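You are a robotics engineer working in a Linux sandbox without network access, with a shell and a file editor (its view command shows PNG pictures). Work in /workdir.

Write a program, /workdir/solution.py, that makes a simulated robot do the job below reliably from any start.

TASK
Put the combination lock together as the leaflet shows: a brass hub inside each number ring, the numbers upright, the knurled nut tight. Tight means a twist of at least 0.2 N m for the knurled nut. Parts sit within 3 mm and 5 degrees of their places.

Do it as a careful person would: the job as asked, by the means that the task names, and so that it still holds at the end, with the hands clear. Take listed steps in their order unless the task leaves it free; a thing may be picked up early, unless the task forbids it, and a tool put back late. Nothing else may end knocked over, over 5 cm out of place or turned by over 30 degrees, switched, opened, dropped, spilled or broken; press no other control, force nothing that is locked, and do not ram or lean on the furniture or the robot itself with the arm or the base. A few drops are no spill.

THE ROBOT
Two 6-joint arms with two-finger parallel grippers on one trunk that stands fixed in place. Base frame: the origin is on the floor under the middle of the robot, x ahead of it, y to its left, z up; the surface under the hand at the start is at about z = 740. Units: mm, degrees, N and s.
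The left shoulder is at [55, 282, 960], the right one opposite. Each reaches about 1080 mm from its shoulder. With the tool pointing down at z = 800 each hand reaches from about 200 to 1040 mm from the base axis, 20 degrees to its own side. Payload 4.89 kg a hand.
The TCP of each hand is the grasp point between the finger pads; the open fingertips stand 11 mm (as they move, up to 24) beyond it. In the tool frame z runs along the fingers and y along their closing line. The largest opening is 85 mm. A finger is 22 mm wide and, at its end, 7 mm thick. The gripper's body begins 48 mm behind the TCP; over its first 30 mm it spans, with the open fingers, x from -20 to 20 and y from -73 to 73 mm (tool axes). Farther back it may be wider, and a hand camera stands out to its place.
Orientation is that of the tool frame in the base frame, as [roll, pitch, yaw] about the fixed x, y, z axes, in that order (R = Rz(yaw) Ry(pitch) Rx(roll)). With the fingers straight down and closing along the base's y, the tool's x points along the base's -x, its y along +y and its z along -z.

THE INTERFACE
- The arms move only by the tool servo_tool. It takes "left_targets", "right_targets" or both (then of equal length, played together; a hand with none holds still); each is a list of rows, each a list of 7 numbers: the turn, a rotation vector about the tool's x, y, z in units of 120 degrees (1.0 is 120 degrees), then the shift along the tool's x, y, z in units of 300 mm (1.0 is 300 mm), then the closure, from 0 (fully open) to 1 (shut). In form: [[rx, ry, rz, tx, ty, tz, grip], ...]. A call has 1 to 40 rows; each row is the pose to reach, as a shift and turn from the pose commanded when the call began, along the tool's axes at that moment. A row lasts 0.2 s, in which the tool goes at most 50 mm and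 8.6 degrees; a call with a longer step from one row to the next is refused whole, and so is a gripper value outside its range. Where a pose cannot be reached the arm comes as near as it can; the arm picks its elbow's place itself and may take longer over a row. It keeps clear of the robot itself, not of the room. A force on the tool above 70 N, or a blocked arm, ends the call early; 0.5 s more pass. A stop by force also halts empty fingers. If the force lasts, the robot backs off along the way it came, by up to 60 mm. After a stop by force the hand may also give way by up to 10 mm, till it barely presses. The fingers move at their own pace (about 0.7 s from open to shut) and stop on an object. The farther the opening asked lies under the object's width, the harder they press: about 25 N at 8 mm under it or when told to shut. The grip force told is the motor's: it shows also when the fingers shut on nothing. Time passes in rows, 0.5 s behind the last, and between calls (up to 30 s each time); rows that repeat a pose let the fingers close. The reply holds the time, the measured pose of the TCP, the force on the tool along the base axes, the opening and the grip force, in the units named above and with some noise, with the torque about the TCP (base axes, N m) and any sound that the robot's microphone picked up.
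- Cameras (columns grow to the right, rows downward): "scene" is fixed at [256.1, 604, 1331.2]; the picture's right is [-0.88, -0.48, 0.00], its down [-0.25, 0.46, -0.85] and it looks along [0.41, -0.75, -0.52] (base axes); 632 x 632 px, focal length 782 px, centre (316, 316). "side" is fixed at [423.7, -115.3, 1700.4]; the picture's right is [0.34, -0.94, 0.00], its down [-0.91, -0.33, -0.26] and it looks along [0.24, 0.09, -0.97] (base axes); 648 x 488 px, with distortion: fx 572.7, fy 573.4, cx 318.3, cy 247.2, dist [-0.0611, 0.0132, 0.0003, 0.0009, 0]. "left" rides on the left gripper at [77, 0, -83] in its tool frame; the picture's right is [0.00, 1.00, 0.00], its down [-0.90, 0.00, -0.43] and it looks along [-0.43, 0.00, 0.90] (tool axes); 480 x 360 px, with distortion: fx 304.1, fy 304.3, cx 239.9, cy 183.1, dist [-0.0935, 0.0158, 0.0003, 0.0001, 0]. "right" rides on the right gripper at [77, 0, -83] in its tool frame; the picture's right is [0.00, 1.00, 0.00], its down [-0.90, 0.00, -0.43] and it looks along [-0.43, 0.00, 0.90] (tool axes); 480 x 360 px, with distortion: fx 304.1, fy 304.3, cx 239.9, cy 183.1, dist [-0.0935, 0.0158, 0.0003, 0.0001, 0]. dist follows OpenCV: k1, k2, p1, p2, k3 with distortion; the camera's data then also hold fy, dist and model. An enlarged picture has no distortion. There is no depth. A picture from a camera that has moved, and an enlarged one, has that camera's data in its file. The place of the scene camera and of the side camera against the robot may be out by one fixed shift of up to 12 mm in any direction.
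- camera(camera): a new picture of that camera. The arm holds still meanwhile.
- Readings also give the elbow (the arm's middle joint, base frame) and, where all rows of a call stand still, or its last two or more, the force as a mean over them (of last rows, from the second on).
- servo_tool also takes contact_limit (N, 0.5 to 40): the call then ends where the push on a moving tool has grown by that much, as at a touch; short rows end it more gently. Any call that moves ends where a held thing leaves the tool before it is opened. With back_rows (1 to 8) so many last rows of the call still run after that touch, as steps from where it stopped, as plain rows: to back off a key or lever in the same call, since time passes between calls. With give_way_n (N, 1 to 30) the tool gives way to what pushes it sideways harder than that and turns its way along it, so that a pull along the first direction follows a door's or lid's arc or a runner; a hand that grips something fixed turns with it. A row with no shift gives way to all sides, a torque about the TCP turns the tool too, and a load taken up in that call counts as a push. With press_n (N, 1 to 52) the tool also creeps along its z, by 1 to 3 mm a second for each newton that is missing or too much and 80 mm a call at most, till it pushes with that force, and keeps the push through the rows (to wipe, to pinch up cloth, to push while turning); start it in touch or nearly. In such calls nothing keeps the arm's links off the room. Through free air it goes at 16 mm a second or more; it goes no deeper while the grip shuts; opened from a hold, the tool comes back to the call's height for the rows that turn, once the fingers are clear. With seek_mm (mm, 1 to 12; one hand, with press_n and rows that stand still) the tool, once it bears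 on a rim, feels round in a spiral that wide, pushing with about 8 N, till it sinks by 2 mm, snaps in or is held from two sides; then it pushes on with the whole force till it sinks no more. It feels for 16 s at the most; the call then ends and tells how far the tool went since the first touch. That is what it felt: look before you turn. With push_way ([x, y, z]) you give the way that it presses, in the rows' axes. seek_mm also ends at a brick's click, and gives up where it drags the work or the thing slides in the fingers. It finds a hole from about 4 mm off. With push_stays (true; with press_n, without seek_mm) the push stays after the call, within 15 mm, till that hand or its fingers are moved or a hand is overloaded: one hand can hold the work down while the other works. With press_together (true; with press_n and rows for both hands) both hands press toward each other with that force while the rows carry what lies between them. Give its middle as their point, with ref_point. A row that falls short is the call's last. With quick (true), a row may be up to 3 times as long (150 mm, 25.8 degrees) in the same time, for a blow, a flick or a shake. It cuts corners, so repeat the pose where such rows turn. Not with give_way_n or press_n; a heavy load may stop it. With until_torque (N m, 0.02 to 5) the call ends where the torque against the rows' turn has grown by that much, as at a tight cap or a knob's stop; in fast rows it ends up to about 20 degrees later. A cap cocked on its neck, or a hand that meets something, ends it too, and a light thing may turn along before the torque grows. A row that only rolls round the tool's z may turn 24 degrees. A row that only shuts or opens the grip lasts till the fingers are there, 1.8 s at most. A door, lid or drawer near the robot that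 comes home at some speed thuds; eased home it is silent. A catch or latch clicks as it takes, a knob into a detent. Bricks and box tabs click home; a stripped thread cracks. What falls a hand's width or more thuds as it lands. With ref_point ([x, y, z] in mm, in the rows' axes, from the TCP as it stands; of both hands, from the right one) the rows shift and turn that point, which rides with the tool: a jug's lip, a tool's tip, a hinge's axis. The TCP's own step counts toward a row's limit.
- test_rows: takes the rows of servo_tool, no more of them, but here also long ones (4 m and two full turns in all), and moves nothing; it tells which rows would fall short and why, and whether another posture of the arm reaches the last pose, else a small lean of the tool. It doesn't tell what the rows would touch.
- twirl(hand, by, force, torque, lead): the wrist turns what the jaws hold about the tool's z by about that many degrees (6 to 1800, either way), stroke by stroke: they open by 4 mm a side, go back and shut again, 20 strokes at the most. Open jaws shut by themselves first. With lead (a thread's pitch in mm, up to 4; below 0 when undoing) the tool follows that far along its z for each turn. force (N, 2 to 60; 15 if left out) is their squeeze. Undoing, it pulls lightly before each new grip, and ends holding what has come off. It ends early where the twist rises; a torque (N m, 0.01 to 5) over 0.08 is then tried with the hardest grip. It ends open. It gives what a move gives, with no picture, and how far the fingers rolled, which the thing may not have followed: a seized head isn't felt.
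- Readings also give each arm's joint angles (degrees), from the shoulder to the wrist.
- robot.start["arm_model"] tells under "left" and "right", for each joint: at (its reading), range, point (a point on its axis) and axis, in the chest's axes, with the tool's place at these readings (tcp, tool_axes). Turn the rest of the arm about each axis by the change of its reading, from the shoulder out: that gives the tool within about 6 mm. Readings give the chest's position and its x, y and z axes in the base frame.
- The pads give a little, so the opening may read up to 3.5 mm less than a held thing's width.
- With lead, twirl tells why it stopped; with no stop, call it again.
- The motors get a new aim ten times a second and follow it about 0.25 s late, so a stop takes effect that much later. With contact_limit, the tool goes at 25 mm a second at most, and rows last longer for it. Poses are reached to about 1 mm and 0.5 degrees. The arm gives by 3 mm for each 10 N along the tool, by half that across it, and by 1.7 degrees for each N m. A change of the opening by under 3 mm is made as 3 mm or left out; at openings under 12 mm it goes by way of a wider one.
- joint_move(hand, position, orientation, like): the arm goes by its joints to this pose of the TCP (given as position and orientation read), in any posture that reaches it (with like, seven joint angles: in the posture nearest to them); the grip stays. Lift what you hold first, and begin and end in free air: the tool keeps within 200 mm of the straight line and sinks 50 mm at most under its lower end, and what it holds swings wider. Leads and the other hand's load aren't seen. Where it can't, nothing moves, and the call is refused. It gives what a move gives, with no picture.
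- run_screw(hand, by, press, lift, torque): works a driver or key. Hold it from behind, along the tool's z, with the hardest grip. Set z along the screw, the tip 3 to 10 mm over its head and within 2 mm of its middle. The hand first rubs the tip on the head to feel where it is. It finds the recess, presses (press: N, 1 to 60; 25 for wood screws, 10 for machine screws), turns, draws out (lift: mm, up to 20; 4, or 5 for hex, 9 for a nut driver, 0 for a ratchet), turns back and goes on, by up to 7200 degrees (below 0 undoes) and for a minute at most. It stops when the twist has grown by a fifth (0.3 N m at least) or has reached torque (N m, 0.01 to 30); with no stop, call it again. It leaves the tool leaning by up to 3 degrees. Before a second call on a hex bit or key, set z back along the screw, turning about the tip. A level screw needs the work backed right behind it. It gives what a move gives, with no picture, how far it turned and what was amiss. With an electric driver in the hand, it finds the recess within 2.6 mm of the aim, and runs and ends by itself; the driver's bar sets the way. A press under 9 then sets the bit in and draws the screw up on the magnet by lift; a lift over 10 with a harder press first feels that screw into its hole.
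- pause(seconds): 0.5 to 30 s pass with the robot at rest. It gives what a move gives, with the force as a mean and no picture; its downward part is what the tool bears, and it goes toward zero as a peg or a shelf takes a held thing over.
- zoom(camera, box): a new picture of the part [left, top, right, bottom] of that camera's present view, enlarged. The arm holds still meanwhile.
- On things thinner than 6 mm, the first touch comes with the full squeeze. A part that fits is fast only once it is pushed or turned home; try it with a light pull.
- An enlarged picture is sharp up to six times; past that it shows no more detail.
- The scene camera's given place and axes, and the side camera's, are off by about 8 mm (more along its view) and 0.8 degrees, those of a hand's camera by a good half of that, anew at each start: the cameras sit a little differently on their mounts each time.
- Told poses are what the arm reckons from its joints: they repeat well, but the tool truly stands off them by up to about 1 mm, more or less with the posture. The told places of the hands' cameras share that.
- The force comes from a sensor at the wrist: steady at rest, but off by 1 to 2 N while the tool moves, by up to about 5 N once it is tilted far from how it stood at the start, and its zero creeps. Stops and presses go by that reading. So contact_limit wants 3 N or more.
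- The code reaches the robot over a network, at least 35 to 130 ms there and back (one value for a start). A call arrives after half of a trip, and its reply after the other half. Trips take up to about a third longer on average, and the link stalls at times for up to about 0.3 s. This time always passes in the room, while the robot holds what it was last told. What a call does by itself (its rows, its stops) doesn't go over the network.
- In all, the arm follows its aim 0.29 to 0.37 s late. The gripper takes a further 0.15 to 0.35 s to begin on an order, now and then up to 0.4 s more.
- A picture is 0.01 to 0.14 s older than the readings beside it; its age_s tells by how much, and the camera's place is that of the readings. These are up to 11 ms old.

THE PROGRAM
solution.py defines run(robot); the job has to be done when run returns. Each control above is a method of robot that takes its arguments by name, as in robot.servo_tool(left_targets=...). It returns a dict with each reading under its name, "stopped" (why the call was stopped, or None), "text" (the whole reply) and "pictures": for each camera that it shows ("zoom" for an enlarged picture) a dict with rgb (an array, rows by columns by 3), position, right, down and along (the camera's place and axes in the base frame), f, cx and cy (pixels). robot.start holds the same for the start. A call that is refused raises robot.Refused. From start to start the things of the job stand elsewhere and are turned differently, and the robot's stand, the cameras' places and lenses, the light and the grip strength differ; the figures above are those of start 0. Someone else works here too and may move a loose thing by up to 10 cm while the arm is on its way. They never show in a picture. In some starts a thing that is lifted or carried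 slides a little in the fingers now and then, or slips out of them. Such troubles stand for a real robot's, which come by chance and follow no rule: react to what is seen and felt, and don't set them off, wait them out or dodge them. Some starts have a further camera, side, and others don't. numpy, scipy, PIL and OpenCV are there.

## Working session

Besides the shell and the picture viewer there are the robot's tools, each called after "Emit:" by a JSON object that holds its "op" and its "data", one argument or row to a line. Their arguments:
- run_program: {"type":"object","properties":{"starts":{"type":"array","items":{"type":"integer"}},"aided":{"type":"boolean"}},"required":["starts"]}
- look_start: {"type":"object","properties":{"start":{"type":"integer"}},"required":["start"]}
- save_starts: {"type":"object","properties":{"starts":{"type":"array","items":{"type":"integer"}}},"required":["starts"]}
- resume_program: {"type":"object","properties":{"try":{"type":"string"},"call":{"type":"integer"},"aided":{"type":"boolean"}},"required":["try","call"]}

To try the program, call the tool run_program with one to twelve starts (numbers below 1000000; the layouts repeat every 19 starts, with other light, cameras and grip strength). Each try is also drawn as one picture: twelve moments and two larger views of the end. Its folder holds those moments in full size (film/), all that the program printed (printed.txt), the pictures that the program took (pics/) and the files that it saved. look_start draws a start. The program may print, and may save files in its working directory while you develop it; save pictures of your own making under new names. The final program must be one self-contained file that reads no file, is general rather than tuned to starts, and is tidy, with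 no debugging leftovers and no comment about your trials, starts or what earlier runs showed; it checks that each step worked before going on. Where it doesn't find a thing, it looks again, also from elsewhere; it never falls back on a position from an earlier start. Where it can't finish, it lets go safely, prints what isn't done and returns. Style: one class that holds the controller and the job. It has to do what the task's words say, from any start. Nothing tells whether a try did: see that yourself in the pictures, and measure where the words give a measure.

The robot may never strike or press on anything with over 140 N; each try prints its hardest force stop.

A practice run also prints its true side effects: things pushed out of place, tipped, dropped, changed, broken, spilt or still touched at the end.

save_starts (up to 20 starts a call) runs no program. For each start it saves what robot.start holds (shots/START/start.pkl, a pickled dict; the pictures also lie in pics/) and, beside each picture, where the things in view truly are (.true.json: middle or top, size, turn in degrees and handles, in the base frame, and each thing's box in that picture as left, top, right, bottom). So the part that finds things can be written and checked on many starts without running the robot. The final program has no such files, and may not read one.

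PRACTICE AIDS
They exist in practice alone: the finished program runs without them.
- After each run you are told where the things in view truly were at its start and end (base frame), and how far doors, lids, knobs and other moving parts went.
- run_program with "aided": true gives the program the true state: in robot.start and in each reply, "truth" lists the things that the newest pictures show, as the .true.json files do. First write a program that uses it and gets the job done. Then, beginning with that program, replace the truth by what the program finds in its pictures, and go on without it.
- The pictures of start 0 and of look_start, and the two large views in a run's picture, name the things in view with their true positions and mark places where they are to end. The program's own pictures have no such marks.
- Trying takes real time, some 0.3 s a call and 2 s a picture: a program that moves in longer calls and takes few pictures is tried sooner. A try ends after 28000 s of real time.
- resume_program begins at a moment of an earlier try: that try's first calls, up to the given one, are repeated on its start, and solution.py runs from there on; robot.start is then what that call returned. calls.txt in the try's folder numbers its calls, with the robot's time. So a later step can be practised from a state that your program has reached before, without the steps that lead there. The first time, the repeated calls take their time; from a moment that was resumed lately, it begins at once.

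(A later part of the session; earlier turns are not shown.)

```bash
cd /workdir && sed -n 780,1080p dev/main.py
```

```text
            raise RuntimeError(f"no {kind} was found that can be gripped")
        _, _, plan, part = min(plans)
        for _ in range(4):
            hand, axes, above = plan.hand, plan.axes, plan.position + 32 * UP
            self.opening[hand] = 2 * SHAPES[kind][0] + FINGER_ROOM
            self.travel(hand, above, axes)
            self.relook(hand, part)
            plan = self.plan_grasp(part)
            if not plan:
                raise RuntimeError(f"the {kind} is hemmed in")
            if self.is_over(plan.hand, plan.position, plan.axes):
                break
        else:
            raise RuntimeError(f"no steady grasp was found on the {kind}")
        self.move(hand, plan.position + 16 * UP, plan.axes, step=10)
        self.move(hand, plan.position - 3 * plan.touch_down * UP, step=4, contact_limit=5)
        position, axes = self.pose(hand)
        self.forget(part)
        if position[2] - plan.position[2] > 2.5:
            self.bad_grasps.append(plan)
            self.parts.clear()
            raise RuntimeError(f"the fingers met something beside the {kind}")
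        self.set_fingers(hand, 2 * SHAPES[kind][0] - 10)
        if not self.grips(hand, kind):
            self.bad_grasps.append(plan)
            self.set_fingers(hand, 2 * SHAPES[kind][0] + FINGER_ROOM)
            raise RuntimeError(f"the fingers missed the {kind}")
        self.held = SimpleNamespace(kind=kind, hand=hand, axis=part.axis @ axes,
                                    centre=(part.centre - position) @ axes * [1, 0, 1])
        self.rise(hand)

    def is_over(self, hand, position, axes):
        """Whether the hand already stands nearly straight over a pose."""
        now, now_axes = self.aim[hand]
        return (hand == self.active and np.linalg.norm((now - position)[:2]) < 4
                and np.linalg.norm(self.rotvec(now_axes.T @ axes)) < 4)

    def measure_held(self):
        """Measures how the part sits in the fingers. Returns False if it can't be made out."""
        held = self.held
        if not self.grips(held.hand, held.kind):
            raise RuntimeError(f"the {held.kind} has slipped out")
        position, axes = self.pose(held.hand)
        centre = position + axes @ held.centre
        picture = self.shoot(held.hand, centre, SHAPES[held.kind][0] + 7)
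        for spread, reach in ((12, 4), (48, 10)):
            tilts = [axes @ self.turn([0, tilt, 0]) @ held.axis for tilt in range(-spread, spread + 1, 6)]
            fit = self.locate(picture, self.part_profile(held.kind), centre, tilts, reach,
                              np.arange(-reach, reach + 1, 3.3))
            if fit:
                if held.kind == "ring":
                    fit.axis = self.read_numbers(picture, fit)
                elif fit.axis @ axes[:, 2] > 0:
                    fit.axis = -fit.axis
                held.centre, held.axis = (fit.centre - position) @ axes, fit.axis @ axes
                # The fingers centre what they grip, so a sideways offset is the camera's.
                offset = np.clip(held.centre[1], -2, 2)
                self.mount[held.hand][0] -= offset
                held.centre[1] -= offset
                return True
        return False

    def sits_well(self):
        """Whether the held part can go onto the spindle from this grip."""
        held = self.held
        tip = self.fingertip(2 * SHAPES[held.kind][0])
        return (-12 < self.lean_for(held.axis) < 25
                and self.pad_cover(held.kind, held.centre, held.axis, tip) > 0.3
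                and self.fingers_below() < 8)

    def fingers_below(self):
        """How far the fingertips stand out under the held part."""
        held = self.held
        tip = self.fingertip(2 * SHAPES[held.kind][0])
        return max((held.centre - [x, 0, tip]) @ held.axis for x in (-10, 10)) - SHAPES[held.kind][4] / 2

    def release(self):
        held, self.held = self.held, None
        self.set_fingers(held.hand, 2 * SHAPES[held.kind][0] + FINGER_ROOM)
        self.rise(held.hand)

    def lay_down(self):
        """Sets the held part on a free place of the board, as nearly upright as the hand can."""
        held = self.held
        hand, body = held.hand, self.hand_points(held.kind)
        lean = np.clip(self.lean_for(held.axis), -MAX_LEAN, MAX_LEAN)
        spots = [self.from_board(x, y, self.board_z(hand))
                 for x, y in product(range(-70, 71, 20), range(-220, 221, 20))]
        spots.sort(key=lambda spot: np.linalg.norm(spot - self.aim[hand][0]))
        for room, yaw, spot in product((55, 35), (0, -45, 45, -90, 90), spots):
            axes = self.down(yaw, lean)
            position = spot - axes @ held.centre
            if (self.relief(spot[None], room)[0] <= 0
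                    and all(self.reaches(hand, position + lift * UP, axes) for lift in (0, 160))):
                floor = self.board_z(hand) + self.lowest(body, position, axes, 3)
                if floor < position[2] + 20:
                    break
        else:
            raise RuntimeError(f"there is no free place for the {held.kind}")
        self.travel(hand, position + 40 * UP, axes)
        self.move(hand, position - 2 * UP, step=3, contact_limit=3)
        self.move(hand, self.aim[hand][0] + 0.3 * UP)
        self.release()
        part = self.examine(spot + 6 * UP)
        if part and part.axis @ axes @ held.axis < 0:
            part.axis = -part.axis

    # ------------------------------------------------------------------ assembling

    def seat(self):
        """The middle of the present part once it is home, as the working hand reckons it."""
        kind, level = STEPS[self.done]
        return np.append(self.tip[:2], self.tip_z[self.active] - SPINDLE_LENGTH + level + SHAPES[kind][4] / 2)

    def upright_pose(self, centre):
        """The hand's pose that holds the part upright with its middle at a point."""
        axes = self.down(0, self.lean_for(self.held.axis))
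        axes = self.turn(np.degrees(np.cross(axes @ self.held.axis, UP))) @ axes
        return centre - axes @ self.held.centre, axes

    def measure_tip(self, hand):
        """Measures the spindle's tip from beside it. Returns False if it isn't there."""
        tip = np.append(self.tip[:2], self.tip_z[hand])
        picture = self.shoot(hand, tip - 8 * UP, 20)
        fit = self.locate(picture, self.barrel_profile(), tip, [UP], 8, (0,), tilt_play=0.3)
        if fit:
            self.tip = self.to_plane(picture, self.project(picture, fit.centre), tip[2])
        return bool(fit)

    def thread_on(self):
        """Lowers the held part over the spindle. Returns False if it needs a better grip."""
        held = self.held
        hand, half = held.hand, SHAPES[held.kind][4] / 2
        for _ in range(3):
            if not self.sits_well():
                return False
            self.travel(hand, *self.upright_pose(np.append(self.tip[:2] + [30, 0], self.tip_z[hand] + half + 18)))
            if not (self.measure_held() and self.sits_well()):
                return False
            if not self.measure_tip(hand):
                self.find_lock()
                continue
            below = max(self.fingers_below(), 0)
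            self.maybe_on_spindle = True
            self.move(hand, *self.upright_pose(self.tip + (half + below + 6) * UP), step=15)
            home = self.tip + (half - 2) * UP if held.kind == "nut" else self.seat() + below * UP
            beyond = 3 if held.kind == "nut" else 1
            self.move(hand, *self.upright_pose(home - beyond * UP), step=4, contact_limit=7)
            if held.kind == "nut":
                self.measure_held()
            position, axes = self.pose(hand)
            miss = position + axes @ held.centre - home
            if miss[2] < 2.5 and np.linalg.norm(miss[:2]) < 1.8:
                return True
            self.rise(hand)
        return False

    def find_on_spindle(self):
        """The fit of the present part if the spindle passes through it, seated or not."""
        kind, hand, seat = STEPS[self.done][0], self.active, self.seat()
        profile, play = self.part_profile(kind), max(SHAPES[kind][3] - 4.2, 2.2)
        rises = np.arange(0, self.tip[2] + SHAPES[kind][4] - seat[2], 5)
        for yaw, lean in ((0, 0), (50, 15), (-50, 15)):
            axes = self.down(yaw, lean)
            self.travel(hand, self.tip - 54 * axes[:, 2], axes)
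            fit = self.locate(self.shoot(hand, seat + 4 * UP, 28), profile, seat, [UP], 2.5, (0,))
            if fit and self.is_seated(fit):
                return fit
            picture = self.shoot(hand, seat + rises.mean() * UP, 30 + rises.mean() / 2)
            fits = [self.locate(picture, profile, seat + rise * UP, self.axes_near(UP, 24, 12), 6, (0,),
                                enough=FAIR_FIT) for rise in rises]
            fits = [fit for fit in fits if fit and fit.centre[2] > seat[2] - 2
                    and np.linalg.norm((fit.centre - seat)[:2]) < play]
            if fits:
                return max(fits, key=lambda fit: fit.score)
        return None

    def is_seated(self, fit):
        return np.linalg.norm(fit.centre - self.seat()) < 2.5 and self.angle(fit.axis, UP) < 4

    def grip_on_spindle(self, fit, yaw):
        """Grips a part that is on the spindle, with the hand upright and centred on the spindle."""
        kind, hand = STEPS[self.done][0], self.active
        radius, height = SHAPES[kind][0], SHAPES[kind][4]
        depth = self.fingertip(2 * radius) - max(height / 2 - 2.5, 0.5)
        position = np.append(self.tip[:2], fit.centre[2] + depth)
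        self.opening[hand] = 2 * (radius + np.linalg.norm((fit.centre - position)[:2])) + FINGER_ROOM
        self.travel(hand, position + 20 * UP, self.down(yaw))
        self.move(hand, position, step=4, contact_limit=5)
        self.set_fingers(hand, 2 * radius - 10)
        self.held = SimpleNamespace(kind=kind, hand=hand, centre=depth * UP, axis=-UP)
        if not self.grips(hand, kind):
            self.maybe_on_spindle = False
            raise RuntimeError(f"the fingers missed the {kind} on the spindle")

    def settle(self, fit):
        """Centres and levels a part that hangs on the spindle by gripping it from two sides."""
        for yaw in (0, 90):
            if fit and not self.is_seated(fit):
                self.grip_on_spindle(fit, yaw)
                self.move(self.active, self.seat() + (self.held.centre[2] - 1) * UP, step=4, contact_limit=7)
                self.release()
                fit = self.find_on_spindle()
        return bool(fit) and self.is_seated(fit)

    def can_twirl(self):
        """Whether the held nut lies on the wrist's axis, with room for the fingers as it runs down."""
        held = self.held
        return abs(held.centre[0]) < 1.2 and abs(self.lean_for(held.axis)) < 2 and self.fingers_below() < -1

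    def twirl(self, by, **options):
        """Turns the nut along its thread until something stops it, and tells what did."""
        hand, stopped = self.held.hand, None
        for _ in range(6):
            stopped = self.call("twirl", hand=hand, by=by, force=20, lead=np.sign(by) * THREAD_PITCH,
                                **options)["stopped"]
            self.aim[hand] = self.pose(hand)
            if stopped:
                break
        return stopped or ""

    def fasten(self):
        """Runs the held nut down. Returns True if it ends tight on the collar."""
        tight = "torque asked for" in self.twirl(1200, torque=NUT_TORQUE)
        self.release()
        fit = self.find_on_spindle()
        if tight and fit and not self.is_seated(fit):
            self.grip_on_spindle(fit, 0)
            self.twirl(-1200)
            raise RuntimeError("the nut jammed on its way down and was undone")
        return tight

    def do_step(self):
        """One attempt at the present step of the leaflet. Returns True once it is done."""
        kind = STEPS[self.done][0]
        if self.held and not self.grips(self.held.hand, self.held.kind):
            self.release()
        fit = self.maybe_on_spindle and not self.held and self.find_on_spindle()
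        if not fit:
            self.maybe_on_spindle = False
            if not self.held:
                self.pick(kind)
            if not self.thread_on():
                self.maybe_on_spindle = False
                self.lay_down()
                return False
            if kind == "nut" and self.can_twirl():
                return self.fasten()
            self.release()
            fit = self.find_on_spindle()
            if not fit:
                return kind != "nut"  # The hand felt it reach its seat, and no picture says otherwise.
        if kind == "nut":
            self.grip_on_spindle(fit, 0)
            return self.fasten()
        return self.settle(fit)

    def get_ready(self):
        """Finds the lock and calibrates both hand cameras on it."""
        for hand in HANDS:
            self.park(hand)
        self.find_lock()
        for hand in HANDS:
            self.calibrate(hand)
        self.find_lock()
        return True

    def persist(self, action, attempts):
        """Tries an action until it reports success."""
        for _ in range(attempts):
            try:
                if action():
                    return True
            except TROUBLES as trouble:
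                print(f"Trouble: {trouble}.")
        return False

    def clear_hands(self):
        """Sets down whatever is still held and takes the working hand away."""
        if self.held and self.grips(self.held.hand, self.held.kind):
            self.lay_down()
        elif self.held:
            self.release()
        if self.active:
            self.park(self.active)
        return True

    def assemble(self):
        ready = self.persist(self.get_ready, 3)
        while ready and self.done < len(STEPS) and self.persist(self.do_step, ATTEMPTS):
            self.done += 1
            self.maybe_on_spindle = False
        self.persist(self.clear_hands, 3)
        if self.done < len(STEPS):
            print("Not done. Still to be put on:", ", ".join(kind for kind, _ in STEPS[self.done:]))
        else:
            print("The lock is put together and the nut is tight.")


def run(robot):
    LockAssembler(robot).assemble()
```

```bash
cd /workdir && cat dev/hooks.py dev/faults.py /tmp/F.py; cat dev/summ.py; cat dev/off.py
```

```text
# ---- development hooks
import os, time, traceback, pickle, sys
np.set_printoptions(precision=2, suppress=True, linewidth=170)
T0=time.time()
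class Dev(LockAssembler):
    n=0; nz=0
    def log(s,*a):
        print(f'[{s.n}|{s.reading["time_s"]:.0f}s|{time.time()-T0:.0f}]',*a,file=LOG,flush=True)
    def call(s,control,**k):
        r=super().call(control,**k); s.n+=1
        if control=='zoom': s.nz+=1
        extra=[x for x in r['text'].split('\n') if x and not x.startswith(('left','right','chest','time','stops so far'))]
        if control not in('zoom','camera') and (r['stopped'] or extra or len(k)>1):
            h=k.get('hand') or ('left' if 'left_targets' in k else 'right')
            s.log('  ',control,h,r[h+'_position'],r[h+'_orientation'],'F',r[h+'_contact_force'],'M',r[h+'_moment'],'gap',r[h+'_finger_gap'],[e[:60] if 'as was asked' in e else e for e in extra],r['stopped'] if r['stopped'] not in extra else '')
        return r
    def locate(s,picture,profile,centre,axes,reach,depths=(-4,0,4),tilt_play=15.0,enough=POOR_FIT):
        t=time.process_time()
        fit=super().locate(picture,profile,centre,axes,reach,depths,tilt_play,-1)
        if enough==0: return fit
        who=sys._getframe(1).f_code.co_name
        if who.startswith('<') or who=='locate_barrel': who=sys._getframe(2).f_code.co_name
        if who=='find_on_spindle' and len(axes)>1: who='thorough'
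        if who=='identify' and sys._getframe(2).f_code.co_name=='examine': who='examine'
        kind=next((k for k in SHAPES if s.part_profile(k)==profile),'barrel')
        if fit is None: s.log('locate',who,kind,'NONE'); return None
        ok=fit.score>enough
        s.log('ID' if who in('identify','examine','thorough') else 'locate',who,kind,f'z{s.nz}',fit.centre,'d',fit.centre-centre,'tilt',np.degrees(np.arcsin(fit.axis[:2])),f'score {fit.score:.2f}',len(axes),f'{time.process_time()-t:.1f}s','' if ok else 'REJ')
        if ok or who not in('identify','examine','thorough'):
            im=picture.rgb.copy()
            for u in s.outline(picture,profile,fit.centre,fit.axis,70)[1]: cv2.circle(im,(int(u[0]+.5),int(u[1]+.5)),1,(0,255,0),-1)
            cv2.imwrite(f'o{s.nz:03d}_{who}_{kind}_{len(axes)}_{fit.score:.2f}.jpg',im[...,::-1])
        return fit if ok else None
    def calibrate(s,h):
        super().calibrate(h); s.log('CAL',h,s.mount[h],s.tip)
    def find_lock(s,*a):
        super().find_lock(*a); s.log('LOCK',s.tip,np.degrees(np.arctan2(s.board_axes[1,0],s.board_axes[0,0])),s.leaflet and (s.leaflet.front,round(s.leaflet.low),round(s.leaflet.high),np.degrees(s.leaflet.axes[1,0]).round(1)))
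    def survey(s,*a):
        r=super().survey(*a); s.log('SURVEY',[(p.kind,*np.round(p.centre).astype(int).tolist(),int(s.angle(p.axis,UP))) for p in s.parts],'missing',s.missing()); return r
    def plan_grasp(s,part):
        t=time.process_time(); p=super().plan_grasp(part)
        if p: s.log('plan',part.kind,part.centre,p.hand,f'cost {p.cost:.1f} yaw {np.degrees(np.arctan2(-p.axes[0,1],p.axes[1,1])):.0f} lean {np.degrees(np.arcsin(-p.axes[2,0])):.0f} in hand',(part.centre-p.position)@p.axes,f'{time.process_time()-t:.1f}s')
        else: s.log('plan',part.kind,part.centre,'NONE')
        return p
    def read_numbers(s,p,f):
        a=super().read_numbers(p,f); b=super().read_numbers(p,SimpleNamespace(centre=f.centre,axis=-f.axis))
        s.log('NUMBERS','unread' if a@b<0 else 'kept' if a@f.axis>0 else 'FLIPPED',a); return a
    def measure_held(s):
        c,a=s.held.centre,s.held.axis; r=super().measure_held()
        s.log('HELD',s.held.kind,r,c,'->',s.held.centre,f'lean {s.lean_for(a):.1f} -> {s.lean_for(s.held.axis):.1f} roll {np.degrees(s.held.axis[1]):.1f} below {s.fingers_below():.1f} gap',s.reading[s.held.hand+'_finger_gap']); return r
    def release(s,*a):
        h=s.held; p,R=s.pose(h.hand); s.log('RELEASE',h.kind,'over seat',p+R@h.centre-s.seat(),'F',s.reading[h.hand+'_contact_force']); return super().release(*a)
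    def do_step(s):
        s.log('==== STEP',s.done,STEPS[s.done][0])
        pickle.dump({k:v for k,v in vars(s).items() if k not in('robot','reading','do_step')},open(f'state{s.n:03d}.pkl','wb'))
        try: r=super().do_step()
        except Exception as e: s.log('EXC',repr(e),'' if isinstance(e,RuntimeError) else traceback.format_exc()); raise
        s.log('result',r); return r
def run(robot):
    global LOG
    LOG=open('log.txt','w'); print(time.ctime(),file=LOG)
    try: (globals().get('Faulty') or Dev)(robot).assemble()
    except Exception: traceback.print_exc(file=LOG); raise
    finally: LOG.close()

START_KEYS={(626,634):0,(656,566):1,(526,650):2,(632,538):3,(592,556):4,(535,576):5,(634,567):6,(622,529):7,(597,671):8,(656,554):9,(524,556):10,(536,540):11,(599,635):12,(630,666):13,(618,534):14,(609,547):15,(638,646):16,(606,599):17,(602,528):18}
class Faulty(Dev):
    def __init__(s,robot):
        super().__init__(robot)
        k=np.array([robot.start['left_position'][0],robot.start['right_position'][0]])
        key=min(START_KEYS,key=lambda q:np.abs(k-q).sum())
        s.faults=dict(FAULTS.get(START_KEYS[key],{})) if np.abs(k-key).sum()<2.5 else {}
        s.rev=False
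    def due(s,name):
        if s.faults.get(s.done)==name:
            del s.faults[s.done]; s.log('FAULT',name,STEPS[s.done][0]); return True
    def drop(s):
        s.set_fingers(s.held.hand,60); s.set_fingers(s.held.hand,10); raise RuntimeError('injected')
    def measure_tip(s,hand):
        r=super().measure_tip(hand)
        if s.due('beside'): s.drop()
        if s.due('above'):
            s.maybe_on_spindle=True
            s.move(hand,*s.upright_pose(s.tip+(SHAPES[s.held.kind][4]/2+6)*UP),step=15); s.drop()
        if s.due('offcentre'):
            s.maybe_on_spindle=True
            s.move(hand,*s.upright_pose(s.tip+[3.5,1.5,12]),step=15)
            s.move(hand,*s.upright_pose(s.seat()+[3.5,1.5,12.5]),step=8); s.drop()
        return r
    def read_numbers(s,p,f):
        if not s.rev: return super().read_numbers(p,f)
        return -super().read_numbers(p,SimpleNamespace(centre=f.centre,axis=-f.axis))
    def thread_on(s):
        h=s.held
        if s.due('lift'): s.drop()
        if s.due('travel'):
            p,R=s.upright_pose(np.append(s.tip[:2]+[30,0],s.tip_z[h.hand]+24))
            s.opening[h.hand]=60; s.move(h.hand,p,R); s.set_fingers(h.hand,10); raise RuntimeError('injected')
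        if s.rev and s.sits_well():
            s.log('FAULT ring is now upside down'); s.rev=False; h.axis=-h.axis
            h.axis=-h.axis; s.lay_down(); s.only=None; raise RuntimeError('injected')
        return super().thread_on()
    def pick(s,kind):
        if s.due('flip'):
            s.rev=True
            for p in s.parts:
                if p.kind=='ring': p.axis=-p.axis
        return super().pick(kind)
    def fasten(s):
        r=super().fasten()
        if r and s.due('undo'):
            s.grip_on_spindle(s.find_on_spindle(),0); s.log('undo ->',s.twirl(-1200)); raise RuntimeError('injected')
        if r and s.due('torque'):
            s.grip_on_spindle(s.find_on_spindle(),0); h=s.active; s.set_fingers(h,0)
            for k in range(1,13):
                s.call('servo_tool',**{h+'_targets':[[0,0,0.6/120,0,0,0,1.0]]*3},until_torque=0.45)
                s.log('TQ',s.reading[h+'_orientation'],s.reading[h+'_moment'])
                if abs(s.reading[h+'_moment'][2])>0.33: break
            s.aim[h]=s.pose(h); s.release()
        return r
    def persist(s,a,n): return super().persist(a,n+6)
FAULTS={0:{7:'flip'},1:{2:'beside',8:'beside'},3:{1:'beside',10:'beside'},4:{9:'beside',10:'undo'},5:{3:'offcentre',8:'lift',10:'torque'},
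6:{0:'travel',1:'travel',10:'travel'},8:{1:'above',2:'above',8:'above',9:'above',10:'above'},9:{7:'flip',10:'torque'},11:{1:'travel',3:'travel',5:'lift',7:'beside'},
12:{0:'beside',2:'travel',4:'travel',6:'lift'},13:{8:'travel',9:'travel',10:'lift'},15:{}}
import sys,re,glob,collections,numpy as np
S=collections.defaultdict(list); rel=collections.defaultdict(list)
for d in sorted(sum([glob.glob(f'/workdir/runs/{a}*') for a in sys.argv[1:]],[])):
    L=open(d+'/log.txt').read().split('\n'); name=d.split('/')[-1]
    print('##',name,L[-2][:40],'numbers',dict(collections.Counter(re.findall(r'NUMBERS (\w+)','\n'.join(L)))),'ids',len(set(re.findall(r'ID identify \w+ z(\d+)','\n'.join(L)))),
      'rolled',[int(float(x)) for x in re.findall(r'fingers rolled: ([-\d.]+)','\n'.join(L))], 'cal',[len(x) for x in [re.findall(r'locate calibrate.*s $','\n'.join(L),re.M)]])
    best={}
    for l in L:
        m=re.search(r'(?:locate|ID) (\w+) (\w+) z(\d+) .*score (\S+) (\d+) \S+ ?(REJ)?',l)
        if m and m[1]=='thorough':
            k=(m[3],'S'); best[k]=max(best.get(k,(0,'')),(float(m[4]),m[2]))
        elif m and m[1] in('identify','examine'):
            k=(m[3],('T' if m[5]!='1' else '')+('E' if m[1]=='examine' else '')); best[k]=max(best.get(k,(0,'')),(float(m[4]),m[2]))
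        elif m:
            if m[6]: print('   ',l[:170])
            else: S[m[1],m[2]].append((float(m[4]),name,m[3]))
        elif re.search(r'EXC|FAULT|result False|FLIPPED|NONE|heard|Traceback',l): print('   ',l[:230])
        elif 'twirl' in l and 'stopped' in l and 'torque asked' not in l: print('   ',l[:400])
        m=re.search(r'RELEASE (\w+) over seat \[(.*?)\]',l)
        if m:
            v=np.array(m[2].split(),float)
            if np.hypot(*v[:2])<10: rel[m[1]].append(v)
        m=re.search(r'HELD (\w+) True \[(.*?)\] -> \[(.*?)\] lean (\S+) -> (\S+) roll (\S+)',l)
        if m and (np.linalg.norm(np.array(m[2].split(),float)-np.array(m[3].split(),float))>1.8 or abs(float(m[4])-float(m[5]))>3 or abs(float(m[6]))>2.5): print('   ',l[:170])
    for (z,t),(sc,k) in best.items():
        if t not in('','E') or sc>0.58: S['identify'+t,k if sc>0.42 else 'none'].append((sc,name,z))
for k,v in sorted(S.items()):
    v.sort(); print(k,len(v),'min',v[:2] if k[1]!='none' else v[-3:],'med',v[len(v)//2][0])
for k,v in rel.items():
    v=np.array(v); print('release',k,len(v),'lat max',np.hypot(*v[:,:2].T).max().round(2),'z',v[:,2].min(),v[:,2].max())
import sys, json, pickle, numpy as np, cv2
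sys.path.insert(0,'/workdir/dev')
import importlib, main
from main import *
np.set_printoptions(precision=2, suppress=True, linewidth=170)
class R: pass
def make(S=2):
    r=R(); r.start=pickle.load(open(f'/workdir/shots/{S}/start.pkl','rb')); return LockAssembler(r)
def raw(path):
    j=json.load(open(path.replace('.png','.json'))); j['rgb']=cv2.imread(path)[...,::-1].copy()
    for k in('position','right','down','along'): j[k]=np.array(j[k],float)
    return j
import glob,re
def fits(run,who,kind):
    """(picture, centre, axis) of logged fits"""
    z=sorted(glob.glob(f'/workdir/runs/{run}/pics/*_zoom.png'),key=lambda f:int(re.findall(r'(\d+)_zoom',f)[0]))
    log=open(f'/workdir/runs/{run}/log.txt').read()
    num=lambda s:np.array(s.split(),float)
    mounts={h:num(m) for h,m in re.findall(r'CAL (\w+) \[(.*?)\]',log)}
    A=make(); out=[]
    for w,n,c,t,sc,rej in re.findall(r'(?:locate|ID) (%s) %s z(\d+) \[(.*?)\] d \[.*?\] tilt \[(.*?)\] score (\S+) \d+ \S+ ?(REJ)?'%(who,kind),log):
        if rej: continue
        r=raw(z[int(n)-1]); t=np.sin(np.radians(num(t))); ax=np.append(t,np.sqrt(max(1-t@t,0)))
        best=None
        for m in mounts.values():
            p=A.develop(r,m); f=A.refine(p,A.part_profile(kind),num(c),ax,15.)
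            f.off=np.linalg.norm(f.centre-num(c))
            if best is None or f.off<best[1].off: best=(p,f)
        out.append((int(n),w,*best))
    return A,out
```

```bash
cd /workdir && for s in 1 3 5 9 11 12 13; do echo "## $s"; grep -B3 'fell short' runs/010_start$s/log.txt | grep -vE 'ID (identify|examine|thorough)' | cut -c1-330 | head -8; done; grep TQ runs/010_start5/log.txt runs/010_start9/log.txt
```

```text
## 1
[199|437s|746] EXC RuntimeError('the left arm fell short of its aim') 
[199|437s|746] ==== STEP 2 hub
[200|441s|749] EXC RuntimeError('the left arm fell short of its aim') 
--
[291|718s|1218] EXC RuntimeError('the right arm fell short of its aim') 
--
[373|951s|1571] EXC RuntimeError('the left arm fell short of its aim') 
--
## 3
[679|3518s|7438] EXC RuntimeError('the right arm fell short of its aim') 
[679|3518s|7438] ==== STEP 10 nut
[680|3522s|7440] EXC RuntimeError('the right arm fell short of its aim') 
--
[773|3808s|7837] EXC RuntimeError('the right arm fell short of its aim') 
--
[1005|4446s|8679] EXC RuntimeError('the right arm fell short of its aim') 
## 5
[387|821s|1228]    servo_tool left [572.2, 29.1, 774.5] [179.9, 0.0, -89.9] F [0.0, 1.0, 2.3] M [-0.12, 0.07, 0.0] gap 22.3 ['stopped in row 2 (left hand): the held thing left the tool; the commanded pose is now the measured one'] 
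[388|822s|1229] EXC RuntimeError('the fingers missed the washer') 
[388|822s|1229] ==== STEP 8 washer
[389|824s|1230] EXC RuntimeError('the left arm fell short of its aim') 
## 9
## 11
[370|748s|1110] EXC RuntimeError('the left arm fell short of its aim') 
--
[464|1028s|1517] EXC RuntimeError('the left arm fell short of its aim') 
## 12
[1005|2564s|3634] EXC RuntimeError('the right arm fell short of its aim') 
--
[1410|3768s|5218] EXC RuntimeError('the right arm fell short of its aim') 
--
[1822|5073s|6903] EXC RuntimeError('the right arm fell short of its aim') 
--
[2236|6410s|8789] EXC RuntimeError('the right arm fell short of its aim') 
--
## 13
[459|892s|1220]    servo_tool left [556.3, 80.2, 775.2] [180.0, -0.1, -80.1] F [1.3, -0.1, 1.2] M [0.04, 0.05, -0.03] gap 22.8 ['stopped in row 2 (left hand): the held thing left the tool; the commanded pose is now the measured one'] 
[460|894s|1221] EXC RuntimeError('the fingers missed the washer') 
[460|894s|1221] ==== STEP 8 washer
[461|896s|1222] EXC RuntimeError('the left arm fell short of its aim') 
--
[472|920s|1245]    servo_tool left [557.6, 79.4, 775.4] [179.9, -0.1, 100.0] F [0.9, 0.0, 1.2] M [-0.01, 0.06, -0.01] gap 22.8 ['stopped in row 2 (left hand): the held thing left the tool; the commanded pose is now the measured one'] 
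[473|921s|1246] EXC RuntimeError('the fingers missed the washer') 
[473|921s|1246] ==== STEP 8 washer
runs/010_start5/log.txt:[483|1141s|1750] TQ [179.9, -0.1, 179.6] [-0.02, 0.0, 0.12]
runs/010_start5/log.txt:[484|1142s|1753] TQ [179.9, -0.1, 179.2] [0.0, 0.04, 0.11]
runs/010_start5/log.txt:[485|1144s|1755] TQ [179.9, -0.1, 178.4] [0.01, 0.03, 0.1]
runs/010_start5/log.txt:[486|1145s|1758] TQ [179.9, -0.1, 178.0] [0.05, 0.01, 0.1]
runs/010_start5/log.txt:[487|1146s|1761] TQ [179.9, -0.1, 177.1] [0.08, 0.01, 0.06]
runs/010_start5/log.txt:[488|1148s|1764] TQ [179.9, -0.1, 176.7] [0.06, 0.07, 0.08]
runs/010_start5/log.txt:[489|1149s|1768] TQ [179.9, -0.1, 176.0] [0.1, 0.04, 0.08]
runs/010_start5/log.txt:[490|1150s|1772] TQ [179.9, -0.1, 175.5] [0.0, 0.07, 0.05]
runs/010_start5/log.txt:[491|1152s|1775] TQ [-180.0, -0.1, 174.5] [-0.01, 0.0, 0.03]
runs/010_start5/log.txt:[492|1153s|1778] TQ [179.9, -0.1, 174.1] [0.0, -0.02, 0.03]
runs/010_start5/log.txt:[493|1154s|1782] TQ [179.9, -0.1, 173.6] [-0.04, -0.09, 0.02]
runs/010_start5/log.txt:[494|1156s|1784] TQ [179.9, -0.1, 173.1] [-0.06, -0.12, 0.01]
runs/010_start9/log.txt:[370|784s|1074] TQ [180.0, 0.1, 179.6] [-0.12, 0.11, 0.12]
runs/010_start9/log.txt:[371|785s|1077] TQ [180.0, 0.0, 178.7] [-0.07, 0.07, 0.11]
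runs/010_start9/log.txt:[372|786s|1080] TQ [-180.0, 0.0, 178.5] [-0.11, 0.07, 0.18]
runs/010_start9/log.txt:[373|788s|1084] TQ [-179.9, 0.0, 178.0] [-0.02, 0.05, 0.24]
runs/010_start9/log.txt:[374|789s|1087] TQ [-179.8, 0.0, 177.4] [-0.08, 0.15, 0.32]
runs/010_start9/log.txt:[375|790s|1090] TQ [-179.8, 0.0, 176.8] [-0.15, 0.1, 0.3]
runs/010_start9/log.txt:[376|792s|1093] TQ [-179.8, 0.0, 176.3] [0.0, 0.05, 0.25]
runs/010_start9/log.txt:[377|793s|1096] TQ [-179.8, 0.0, 175.7] [-0.07, 0.05, 0.3]
runs/010_start9/log.txt:[378|795s|1099] TQ [-179.8, 0.0, 175.2] [-0.03, 0.04, 0.27]
runs/010_start9/log.txt:[379|796s|1103] TQ [-179.8, 0.0, 174.5] [-0.19, 0.11, 0.41]
```

```bash
cd /workdir && ls runs/010_start12 | grep -v '^o[0-9]' | grep -v state | head; head -5 runs/010_start12/calls.txt; wc -l runs/010_start*/calls.txt; cat runs/010_start12/printed.txt | head -40
```

```text
calls.txt
film
film.png
log.txt
pics
printed.txt
solution.py
1 2.5 s servo_tool
2 5.0 s servo_tool
3 7.9 s servo_tool
4 8.0 s zoom
5 10.7 s servo_tool
   334 runs/010_start0/calls.txt
  3146 runs/010_start1/calls.txt
   635 runs/010_start11/calls.txt
  4217 runs/010_start12/calls.txt
   720 runs/010_start13/calls.txt
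   261 runs/010_start15/calls.txt
  1006 runs/010_start3/calls.txt
   329 runs/010_start4/calls.txt
   497 runs/010_start5/calls.txt
   330 runs/010_start6/calls.txt
   278 runs/010_start8/calls.txt
   383 runs/010_start9/calls.txt
 12136 total
Trouble: injected.
Trouble: the hub is no longer where it was.
Trouble: injected.
Trouble: injected.
Trouble: stopped in row 3 (right hand): the held thing left the tool; the commanded pose is now the measured one.
Trouble: no hub was found that can be gripped.
Trouble: no hub was found that can be gripped.
Trouble: the right arm fell short of its aim.
Trouble: no hub was found that can be gripped.
Trouble: the right arm fell short of its aim.
Trouble: no hub was found that can be gripped.
Trouble: the right arm fell short of its aim.
Trouble: no hub was found that can be gripped.
Trouble: the right arm fell short of its aim.
Trouble: the right arm fell short of its aim.
Trouble: no hub was found that can be gripped.
Trouble: no hub was found that can be gripped.
Trouble: no hub was found that can be gripped.
Trouble: the right arm fell short of its aim.
Trouble: no hub was found that can be gripped.
Trouble: no hub was found that can be gripped.
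Trouble: the right arm fell short of its aim.
Trouble: no hub was found that can be gripped.
Not done. Still to be put on: hub, ring, washer, collar, nut
```

```bash
cd /workdir && grep -vE 'ID (identify|examine|thorough)|locate calibrate' runs/010_start5/log.txt | tail -62 | cut -c1-420
```

```text
[429|901s|1316] locate measure_tip barrel z182 [650.72 -20.   868.07] d [0.01 0.04 0.37] tilt [ 0.16 -0.01] score 0.65 1 0.0s 
[431|906s|1320]    servo_tool left [651.4, -20.1, 866.1] [-179.7, 1.4, -179.8] F [-0.7, 1.5, 4.3] M [-0.17, 0.0, 0.0] gap 30.4 [] None
[431|906s|1320] RELEASE washer over seat [-0.12 -0.21  1.68] F [-0.7, 1.5, 4.3]
[435|910s|1325] locate find_on_spindle washer z183 [651.1  -19.91 844.6 ] d [0.24 0.09 0.95] tilt [-0.23 -0.77] score 0.63 1 0.0s 
[435|910s|1325] result True
[435|910s|1325] ==== STEP 9 collar
[435|910s|1325] plan collar [487.59 -83.96 745.91] right cost 0.0 yaw -0 lean -0 in hand [ 0.    0.   18.75] 0.1s
[439|919s|1332] locate relook collar z184 [487.66 -83.78 745.87] d [ 0.07  0.18 -0.04] tilt [-0.14  0.  ] score 0.98 8 0.3s 
[439|919s|1332] plan collar [487.66 -83.78 745.87] right cost 0.0 yaw -0 lean -0 in hand [ 0.    0.   18.75] 0.1s
[441|922s|1334]    servo_tool right [488.0, -84.0, 763.8] [-179.9, 0.0, 180.0] F [-0.1, -0.7, 0.3] M [0.08, 0.01, 0.0] gap 44.7 [] None
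[446|930s|1342] locate measure_held collar z185 [680.83 -20.04 891.11] d [-0.04  0.19  0.04] tilt [-0.07 -0.08] score 0.70 5 0.2s 
[446|930s|1342] HELD collar True [ 0.34  0.   17.93] -> [ 0.37  0.   17.89] lean -0.1 -> -0.1 roll -0.2 below -1.1 gap 34.8
[447|930s|1343] locate measure_tip barrel z186 [650.98 -19.77 867.5 ] d [ 0.12  0.23 -0.01] tilt [-0.01 -0.03] score 0.58 1 0.0s 
[449|934s|1351]    servo_tool right [651.0, -20.0, 868.5] [-179.9, -0.1, 180.0] F [-0.7, -0.7, 3.1] M [0.09, 0.12, -0.02] gap 34.8 [] None
[449|934s|1351] RELEASE collar over seat [-0.38 -0.26  0.1 ] F [-0.7, -0.7, 3.1]
[453|938s|1363] locate find_on_spindle collar z187 [650.79 -19.86 850.52] d [-0.18 -0.09  0.01] tilt [ 0.09 -0.02] score 0.78 1 0.1s 
[453|938s|1363] result True
[453|938s|1363] ==== STEP 10 nut
[453|938s|1363] plan nut [490.29 135.48 748.25] left cost 0.0 yaw -0 lean -0 in hand [ 0.    0.   18.47] 0.1s
[457|947s|1370] locate relook nut z188 [490.58 135.46 747.57] d [ 0.3  -0.02 -0.68] tilt [ 0.1  -0.18] score 0.73 8 0.2s 
[457|947s|1370] plan nut [490.58 135.46 747.57] left cost 0.0 yaw -0 lean -0 in hand [ 0.    0.   18.47] 0.1s
[459|950s|1373]    servo_tool left [490.6, 135.8, 765.7] [-179.9, 0.0, 179.7] F [0.2, 0.4, 1.3] M [-0.05, 0.06, 0.01] gap 37.1 [] None
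[464|957s|1382] locate measure_held nut z189 [680.68 -19.71 892.38] d [-0.2  -0.18  0.12] tilt [ 0.04 -0.06] score 0.60 5 0.3s 
[464|957s|1382] HELD nut True [ 0.01 -0.   18.13] -> [ 0.22  0.   18.02] lean 0.1 -> 0.0 roll -0.2 below -1.5 gap 27.5
[465|957s|1383] locate measure_tip barrel z190 [650.94 -19.96 866.97] d [-0.04 -0.19 -0.73] tilt [-0.08  0.01] score 0.68 1 0.0s 
[467|961s|1389]    servo_tool left [650.9, -19.8, 891.4] [180.0, 0.0, -179.8] F [-0.1, 0.3, 1.5] M [0.02, 0.03, 0.01] gap 27.3 ['stopped in row 4 (left hand): the force on the tool changed '] 
[468|961s|1390] locate measure_held nut z191 [651.18 -19.58 872.99] d [ 0.5   0.22 -0.39] tilt [ 0.16 -0.06] score 0.60 5 0.3s 
[468|961s|1390] HELD nut True [ 0.22  0.   18.02] -> [-0.28  0.   18.41] lean 0.0 -> 0.2 roll -0.1 below -1.9 gap 27.3
[469|1027s|1519]    twirl left [648.9, -20.0, 888.4] [179.5, 0.7, -0.1] F [0.6, -0.1, 0.0] M [0.0, 0.07, 0.0] gap 41.2 ['fingers rolled: 1080.0', 'strokes: 7'] None
[470|1091s|1667]    twirl left [649.0, -19.4, 886.5] [-179.8, 0.4, 0.3] F [0.7, 0.2, 1.1] M [-0.04, 0.11, 0.0] gap 41.2 ['fingers rolled: 900.0', 'strokes: 6'] None
[471|1127s|1733]    twirl left [648.8, -19.7, 886.0] [-179.7, -0.7, 162.7] F [1.0, 0.2, 0.8] M [-0.03, 0.14, -0.01] gap 39.1 ['fingers rolled: 181.0', 'strokes: 4', 'stopped: the twist at the wrist rose to the torque asked for'] the twist at the wrist rose to the torque asked for
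[471|1127s|1733] RELEASE nut over seat [-1.86  0.14  3.89] F [1.0, 0.2, 0.8]
[475|1131s|1737] locate find_on_spindle nut z192 [650.8  -20.18 864.29] d [ 0.11 -0.24  0.59] tilt [ 0.15 -0.04] score 0.71 1 0.1s 
[475|1131s|1737] FAULT torque nut
[477|1132s|1739] locate find_on_spindle nut z193 [650.76 -20.13 864.26] d [ 0.08 -0.18  0.56] tilt [ 0.17 -0.03] score 0.70 1 0.1s 
[480|1137s|1742]    servo_tool left [650.7, -20.4, 883.3] [179.9, -0.1, 179.9] F [0.0, 0.1, 1.0] M [-0.01, 0.0, 0.03] gap 36.5 [] None
[483|1141s|1750]    servo_tool left [650.7, -20.3, 883.4] [179.9, -0.1, 179.6] F [-0.4, 0.2, 1.2] M [-0.02, 0.0, 0.12] gap 27.5 [] None
[483|1141s|1750] TQ [179.9, -0.1, 179.6] [-0.02, 0.0, 0.12]
[484|1142s|1753]    servo_tool left [650.7, -20.3, 883.4] [179.9, -0.1, 179.2] F [0.2, -0.1, 1.0] M [0.0, 0.04, 0.11] gap 27.5 [] None
[484|1142s|1753] TQ [179.9, -0.1, 179.2] [0.0, 0.04, 0.11]
[485|1144s|1755]    servo_tool left [650.7, -20.3, 883.4] [179.9, -0.1, 178.4] F [-0.1, 0.0, 1.2] M [0.01, 0.03, 0.1] gap 27.5 [] None
[485|1144s|1755] TQ [179.9, -0.1, 178.4] [0.01, 0.03, 0.1]
[486|1145s|1758]    servo_tool left [650.7, -20.3, 883.4] [179.9, -0.1, 178.0] F [0.1, -0.5, 1.0] M [0.05, 0.01, 0.1] gap 27.5 [] None
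[486|1145s|1758] TQ [179.9, -0.1, 178.0] [0.05, 0.01, 0.1]
[487|1146s|1761]    servo_tool left [650.7, -20.3, 883.4] [179.9, -0.1, 177.1] F [0.2, -0.6, 1.4] M [0.08, 0.01, 0.06] gap 27.5 [] None
[487|1146s|1761] TQ [179.9, -0.1, 177.1] [0.08, 0.01, 0.06]
[488|1148s|1764]    servo_tool left [650.8, -20.3, 883.4] [179.9, -0.1, 176.7] F [0.4, -0.6, 0.9] M [0.06, 0.07, 0.08] gap 27.5 [] None
[488|1148s|1764] TQ [179.9, -0.1, 176.7] [0.06, 0.07, 0.08]
[489|1149s|1768]    servo_tool left [650.8, -20.4, 883.4] [179.9, -0.1, 176.0] F [0.2, -0.7, 1.0] M [0.1, 0.04, 0.08] gap 27.5 [] None
[489|1149s|1768] TQ [179.9, -0.1, 176.0] [0.1, 0.04, 0.08]
[490|1150s|1772]    servo_tool left [650.8, -20.4, 883.4] [179.9, -0.1, 175.5] F [0.5, -0.1, 1.0] M [0.0, 0.07, 0.05] gap 27.3 [] None
[490|1150s|1772] TQ [179.9, -0.1, 175.5] [0.0, 0.07, 0.05]
[491|1152s|1775]    servo_tool left [650.8, -20.4, 883.4] [-180.0, -0.1, 174.5] F [-0.1, 0.3, 1.4] M [-0.01, 0.0, 0.03] gap 27.3 [] None
[491|1152s|1775] TQ [-180.0, -0.1, 174.5] [-0.01, 0.0, 0.03]
[492|1153s|1778]    servo_tool left [650.8, -20.4, 883.4] [179.9, -0.1, 174.1] F [-0.1, 0.2, 1.3] M [0.0, -0.02, 0.03] gap 27.3 [] None
[492|1153s|1778] TQ [179.9, -0.1, 174.1] [0.0, -0.02, 0.03]
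[493|1154s|1782]    servo_tool left [650.8, -20.4, 883.4] [179.9, -0.1, 173.6] F [-0.6, 0.2, 1.3] M [-0.04, -0.09, 0.02] gap 27.3 [] None
[493|1154s|1782] TQ [179.9, -0.1, 173.6] [-0.04, -0.09, 0.02]
[494|1156s|1784]    servo_tool left [650.8, -20.4, 883.4] [179.9, -0.1, 173.1] F [-0.7, 0.2, 1.5] M [-0.06, -0.12, 0.01] gap 27.3 [] None
[494|1156s|1784] TQ [179.9, -0.1, 173.1] [-0.06, -0.12, 0.01]
[494|1156s|1784] RELEASE nut over seat [ 0.09 -0.42  0.74] F [-0.7, 0.2, 1.5]
[496|1158s|1786] result True
```

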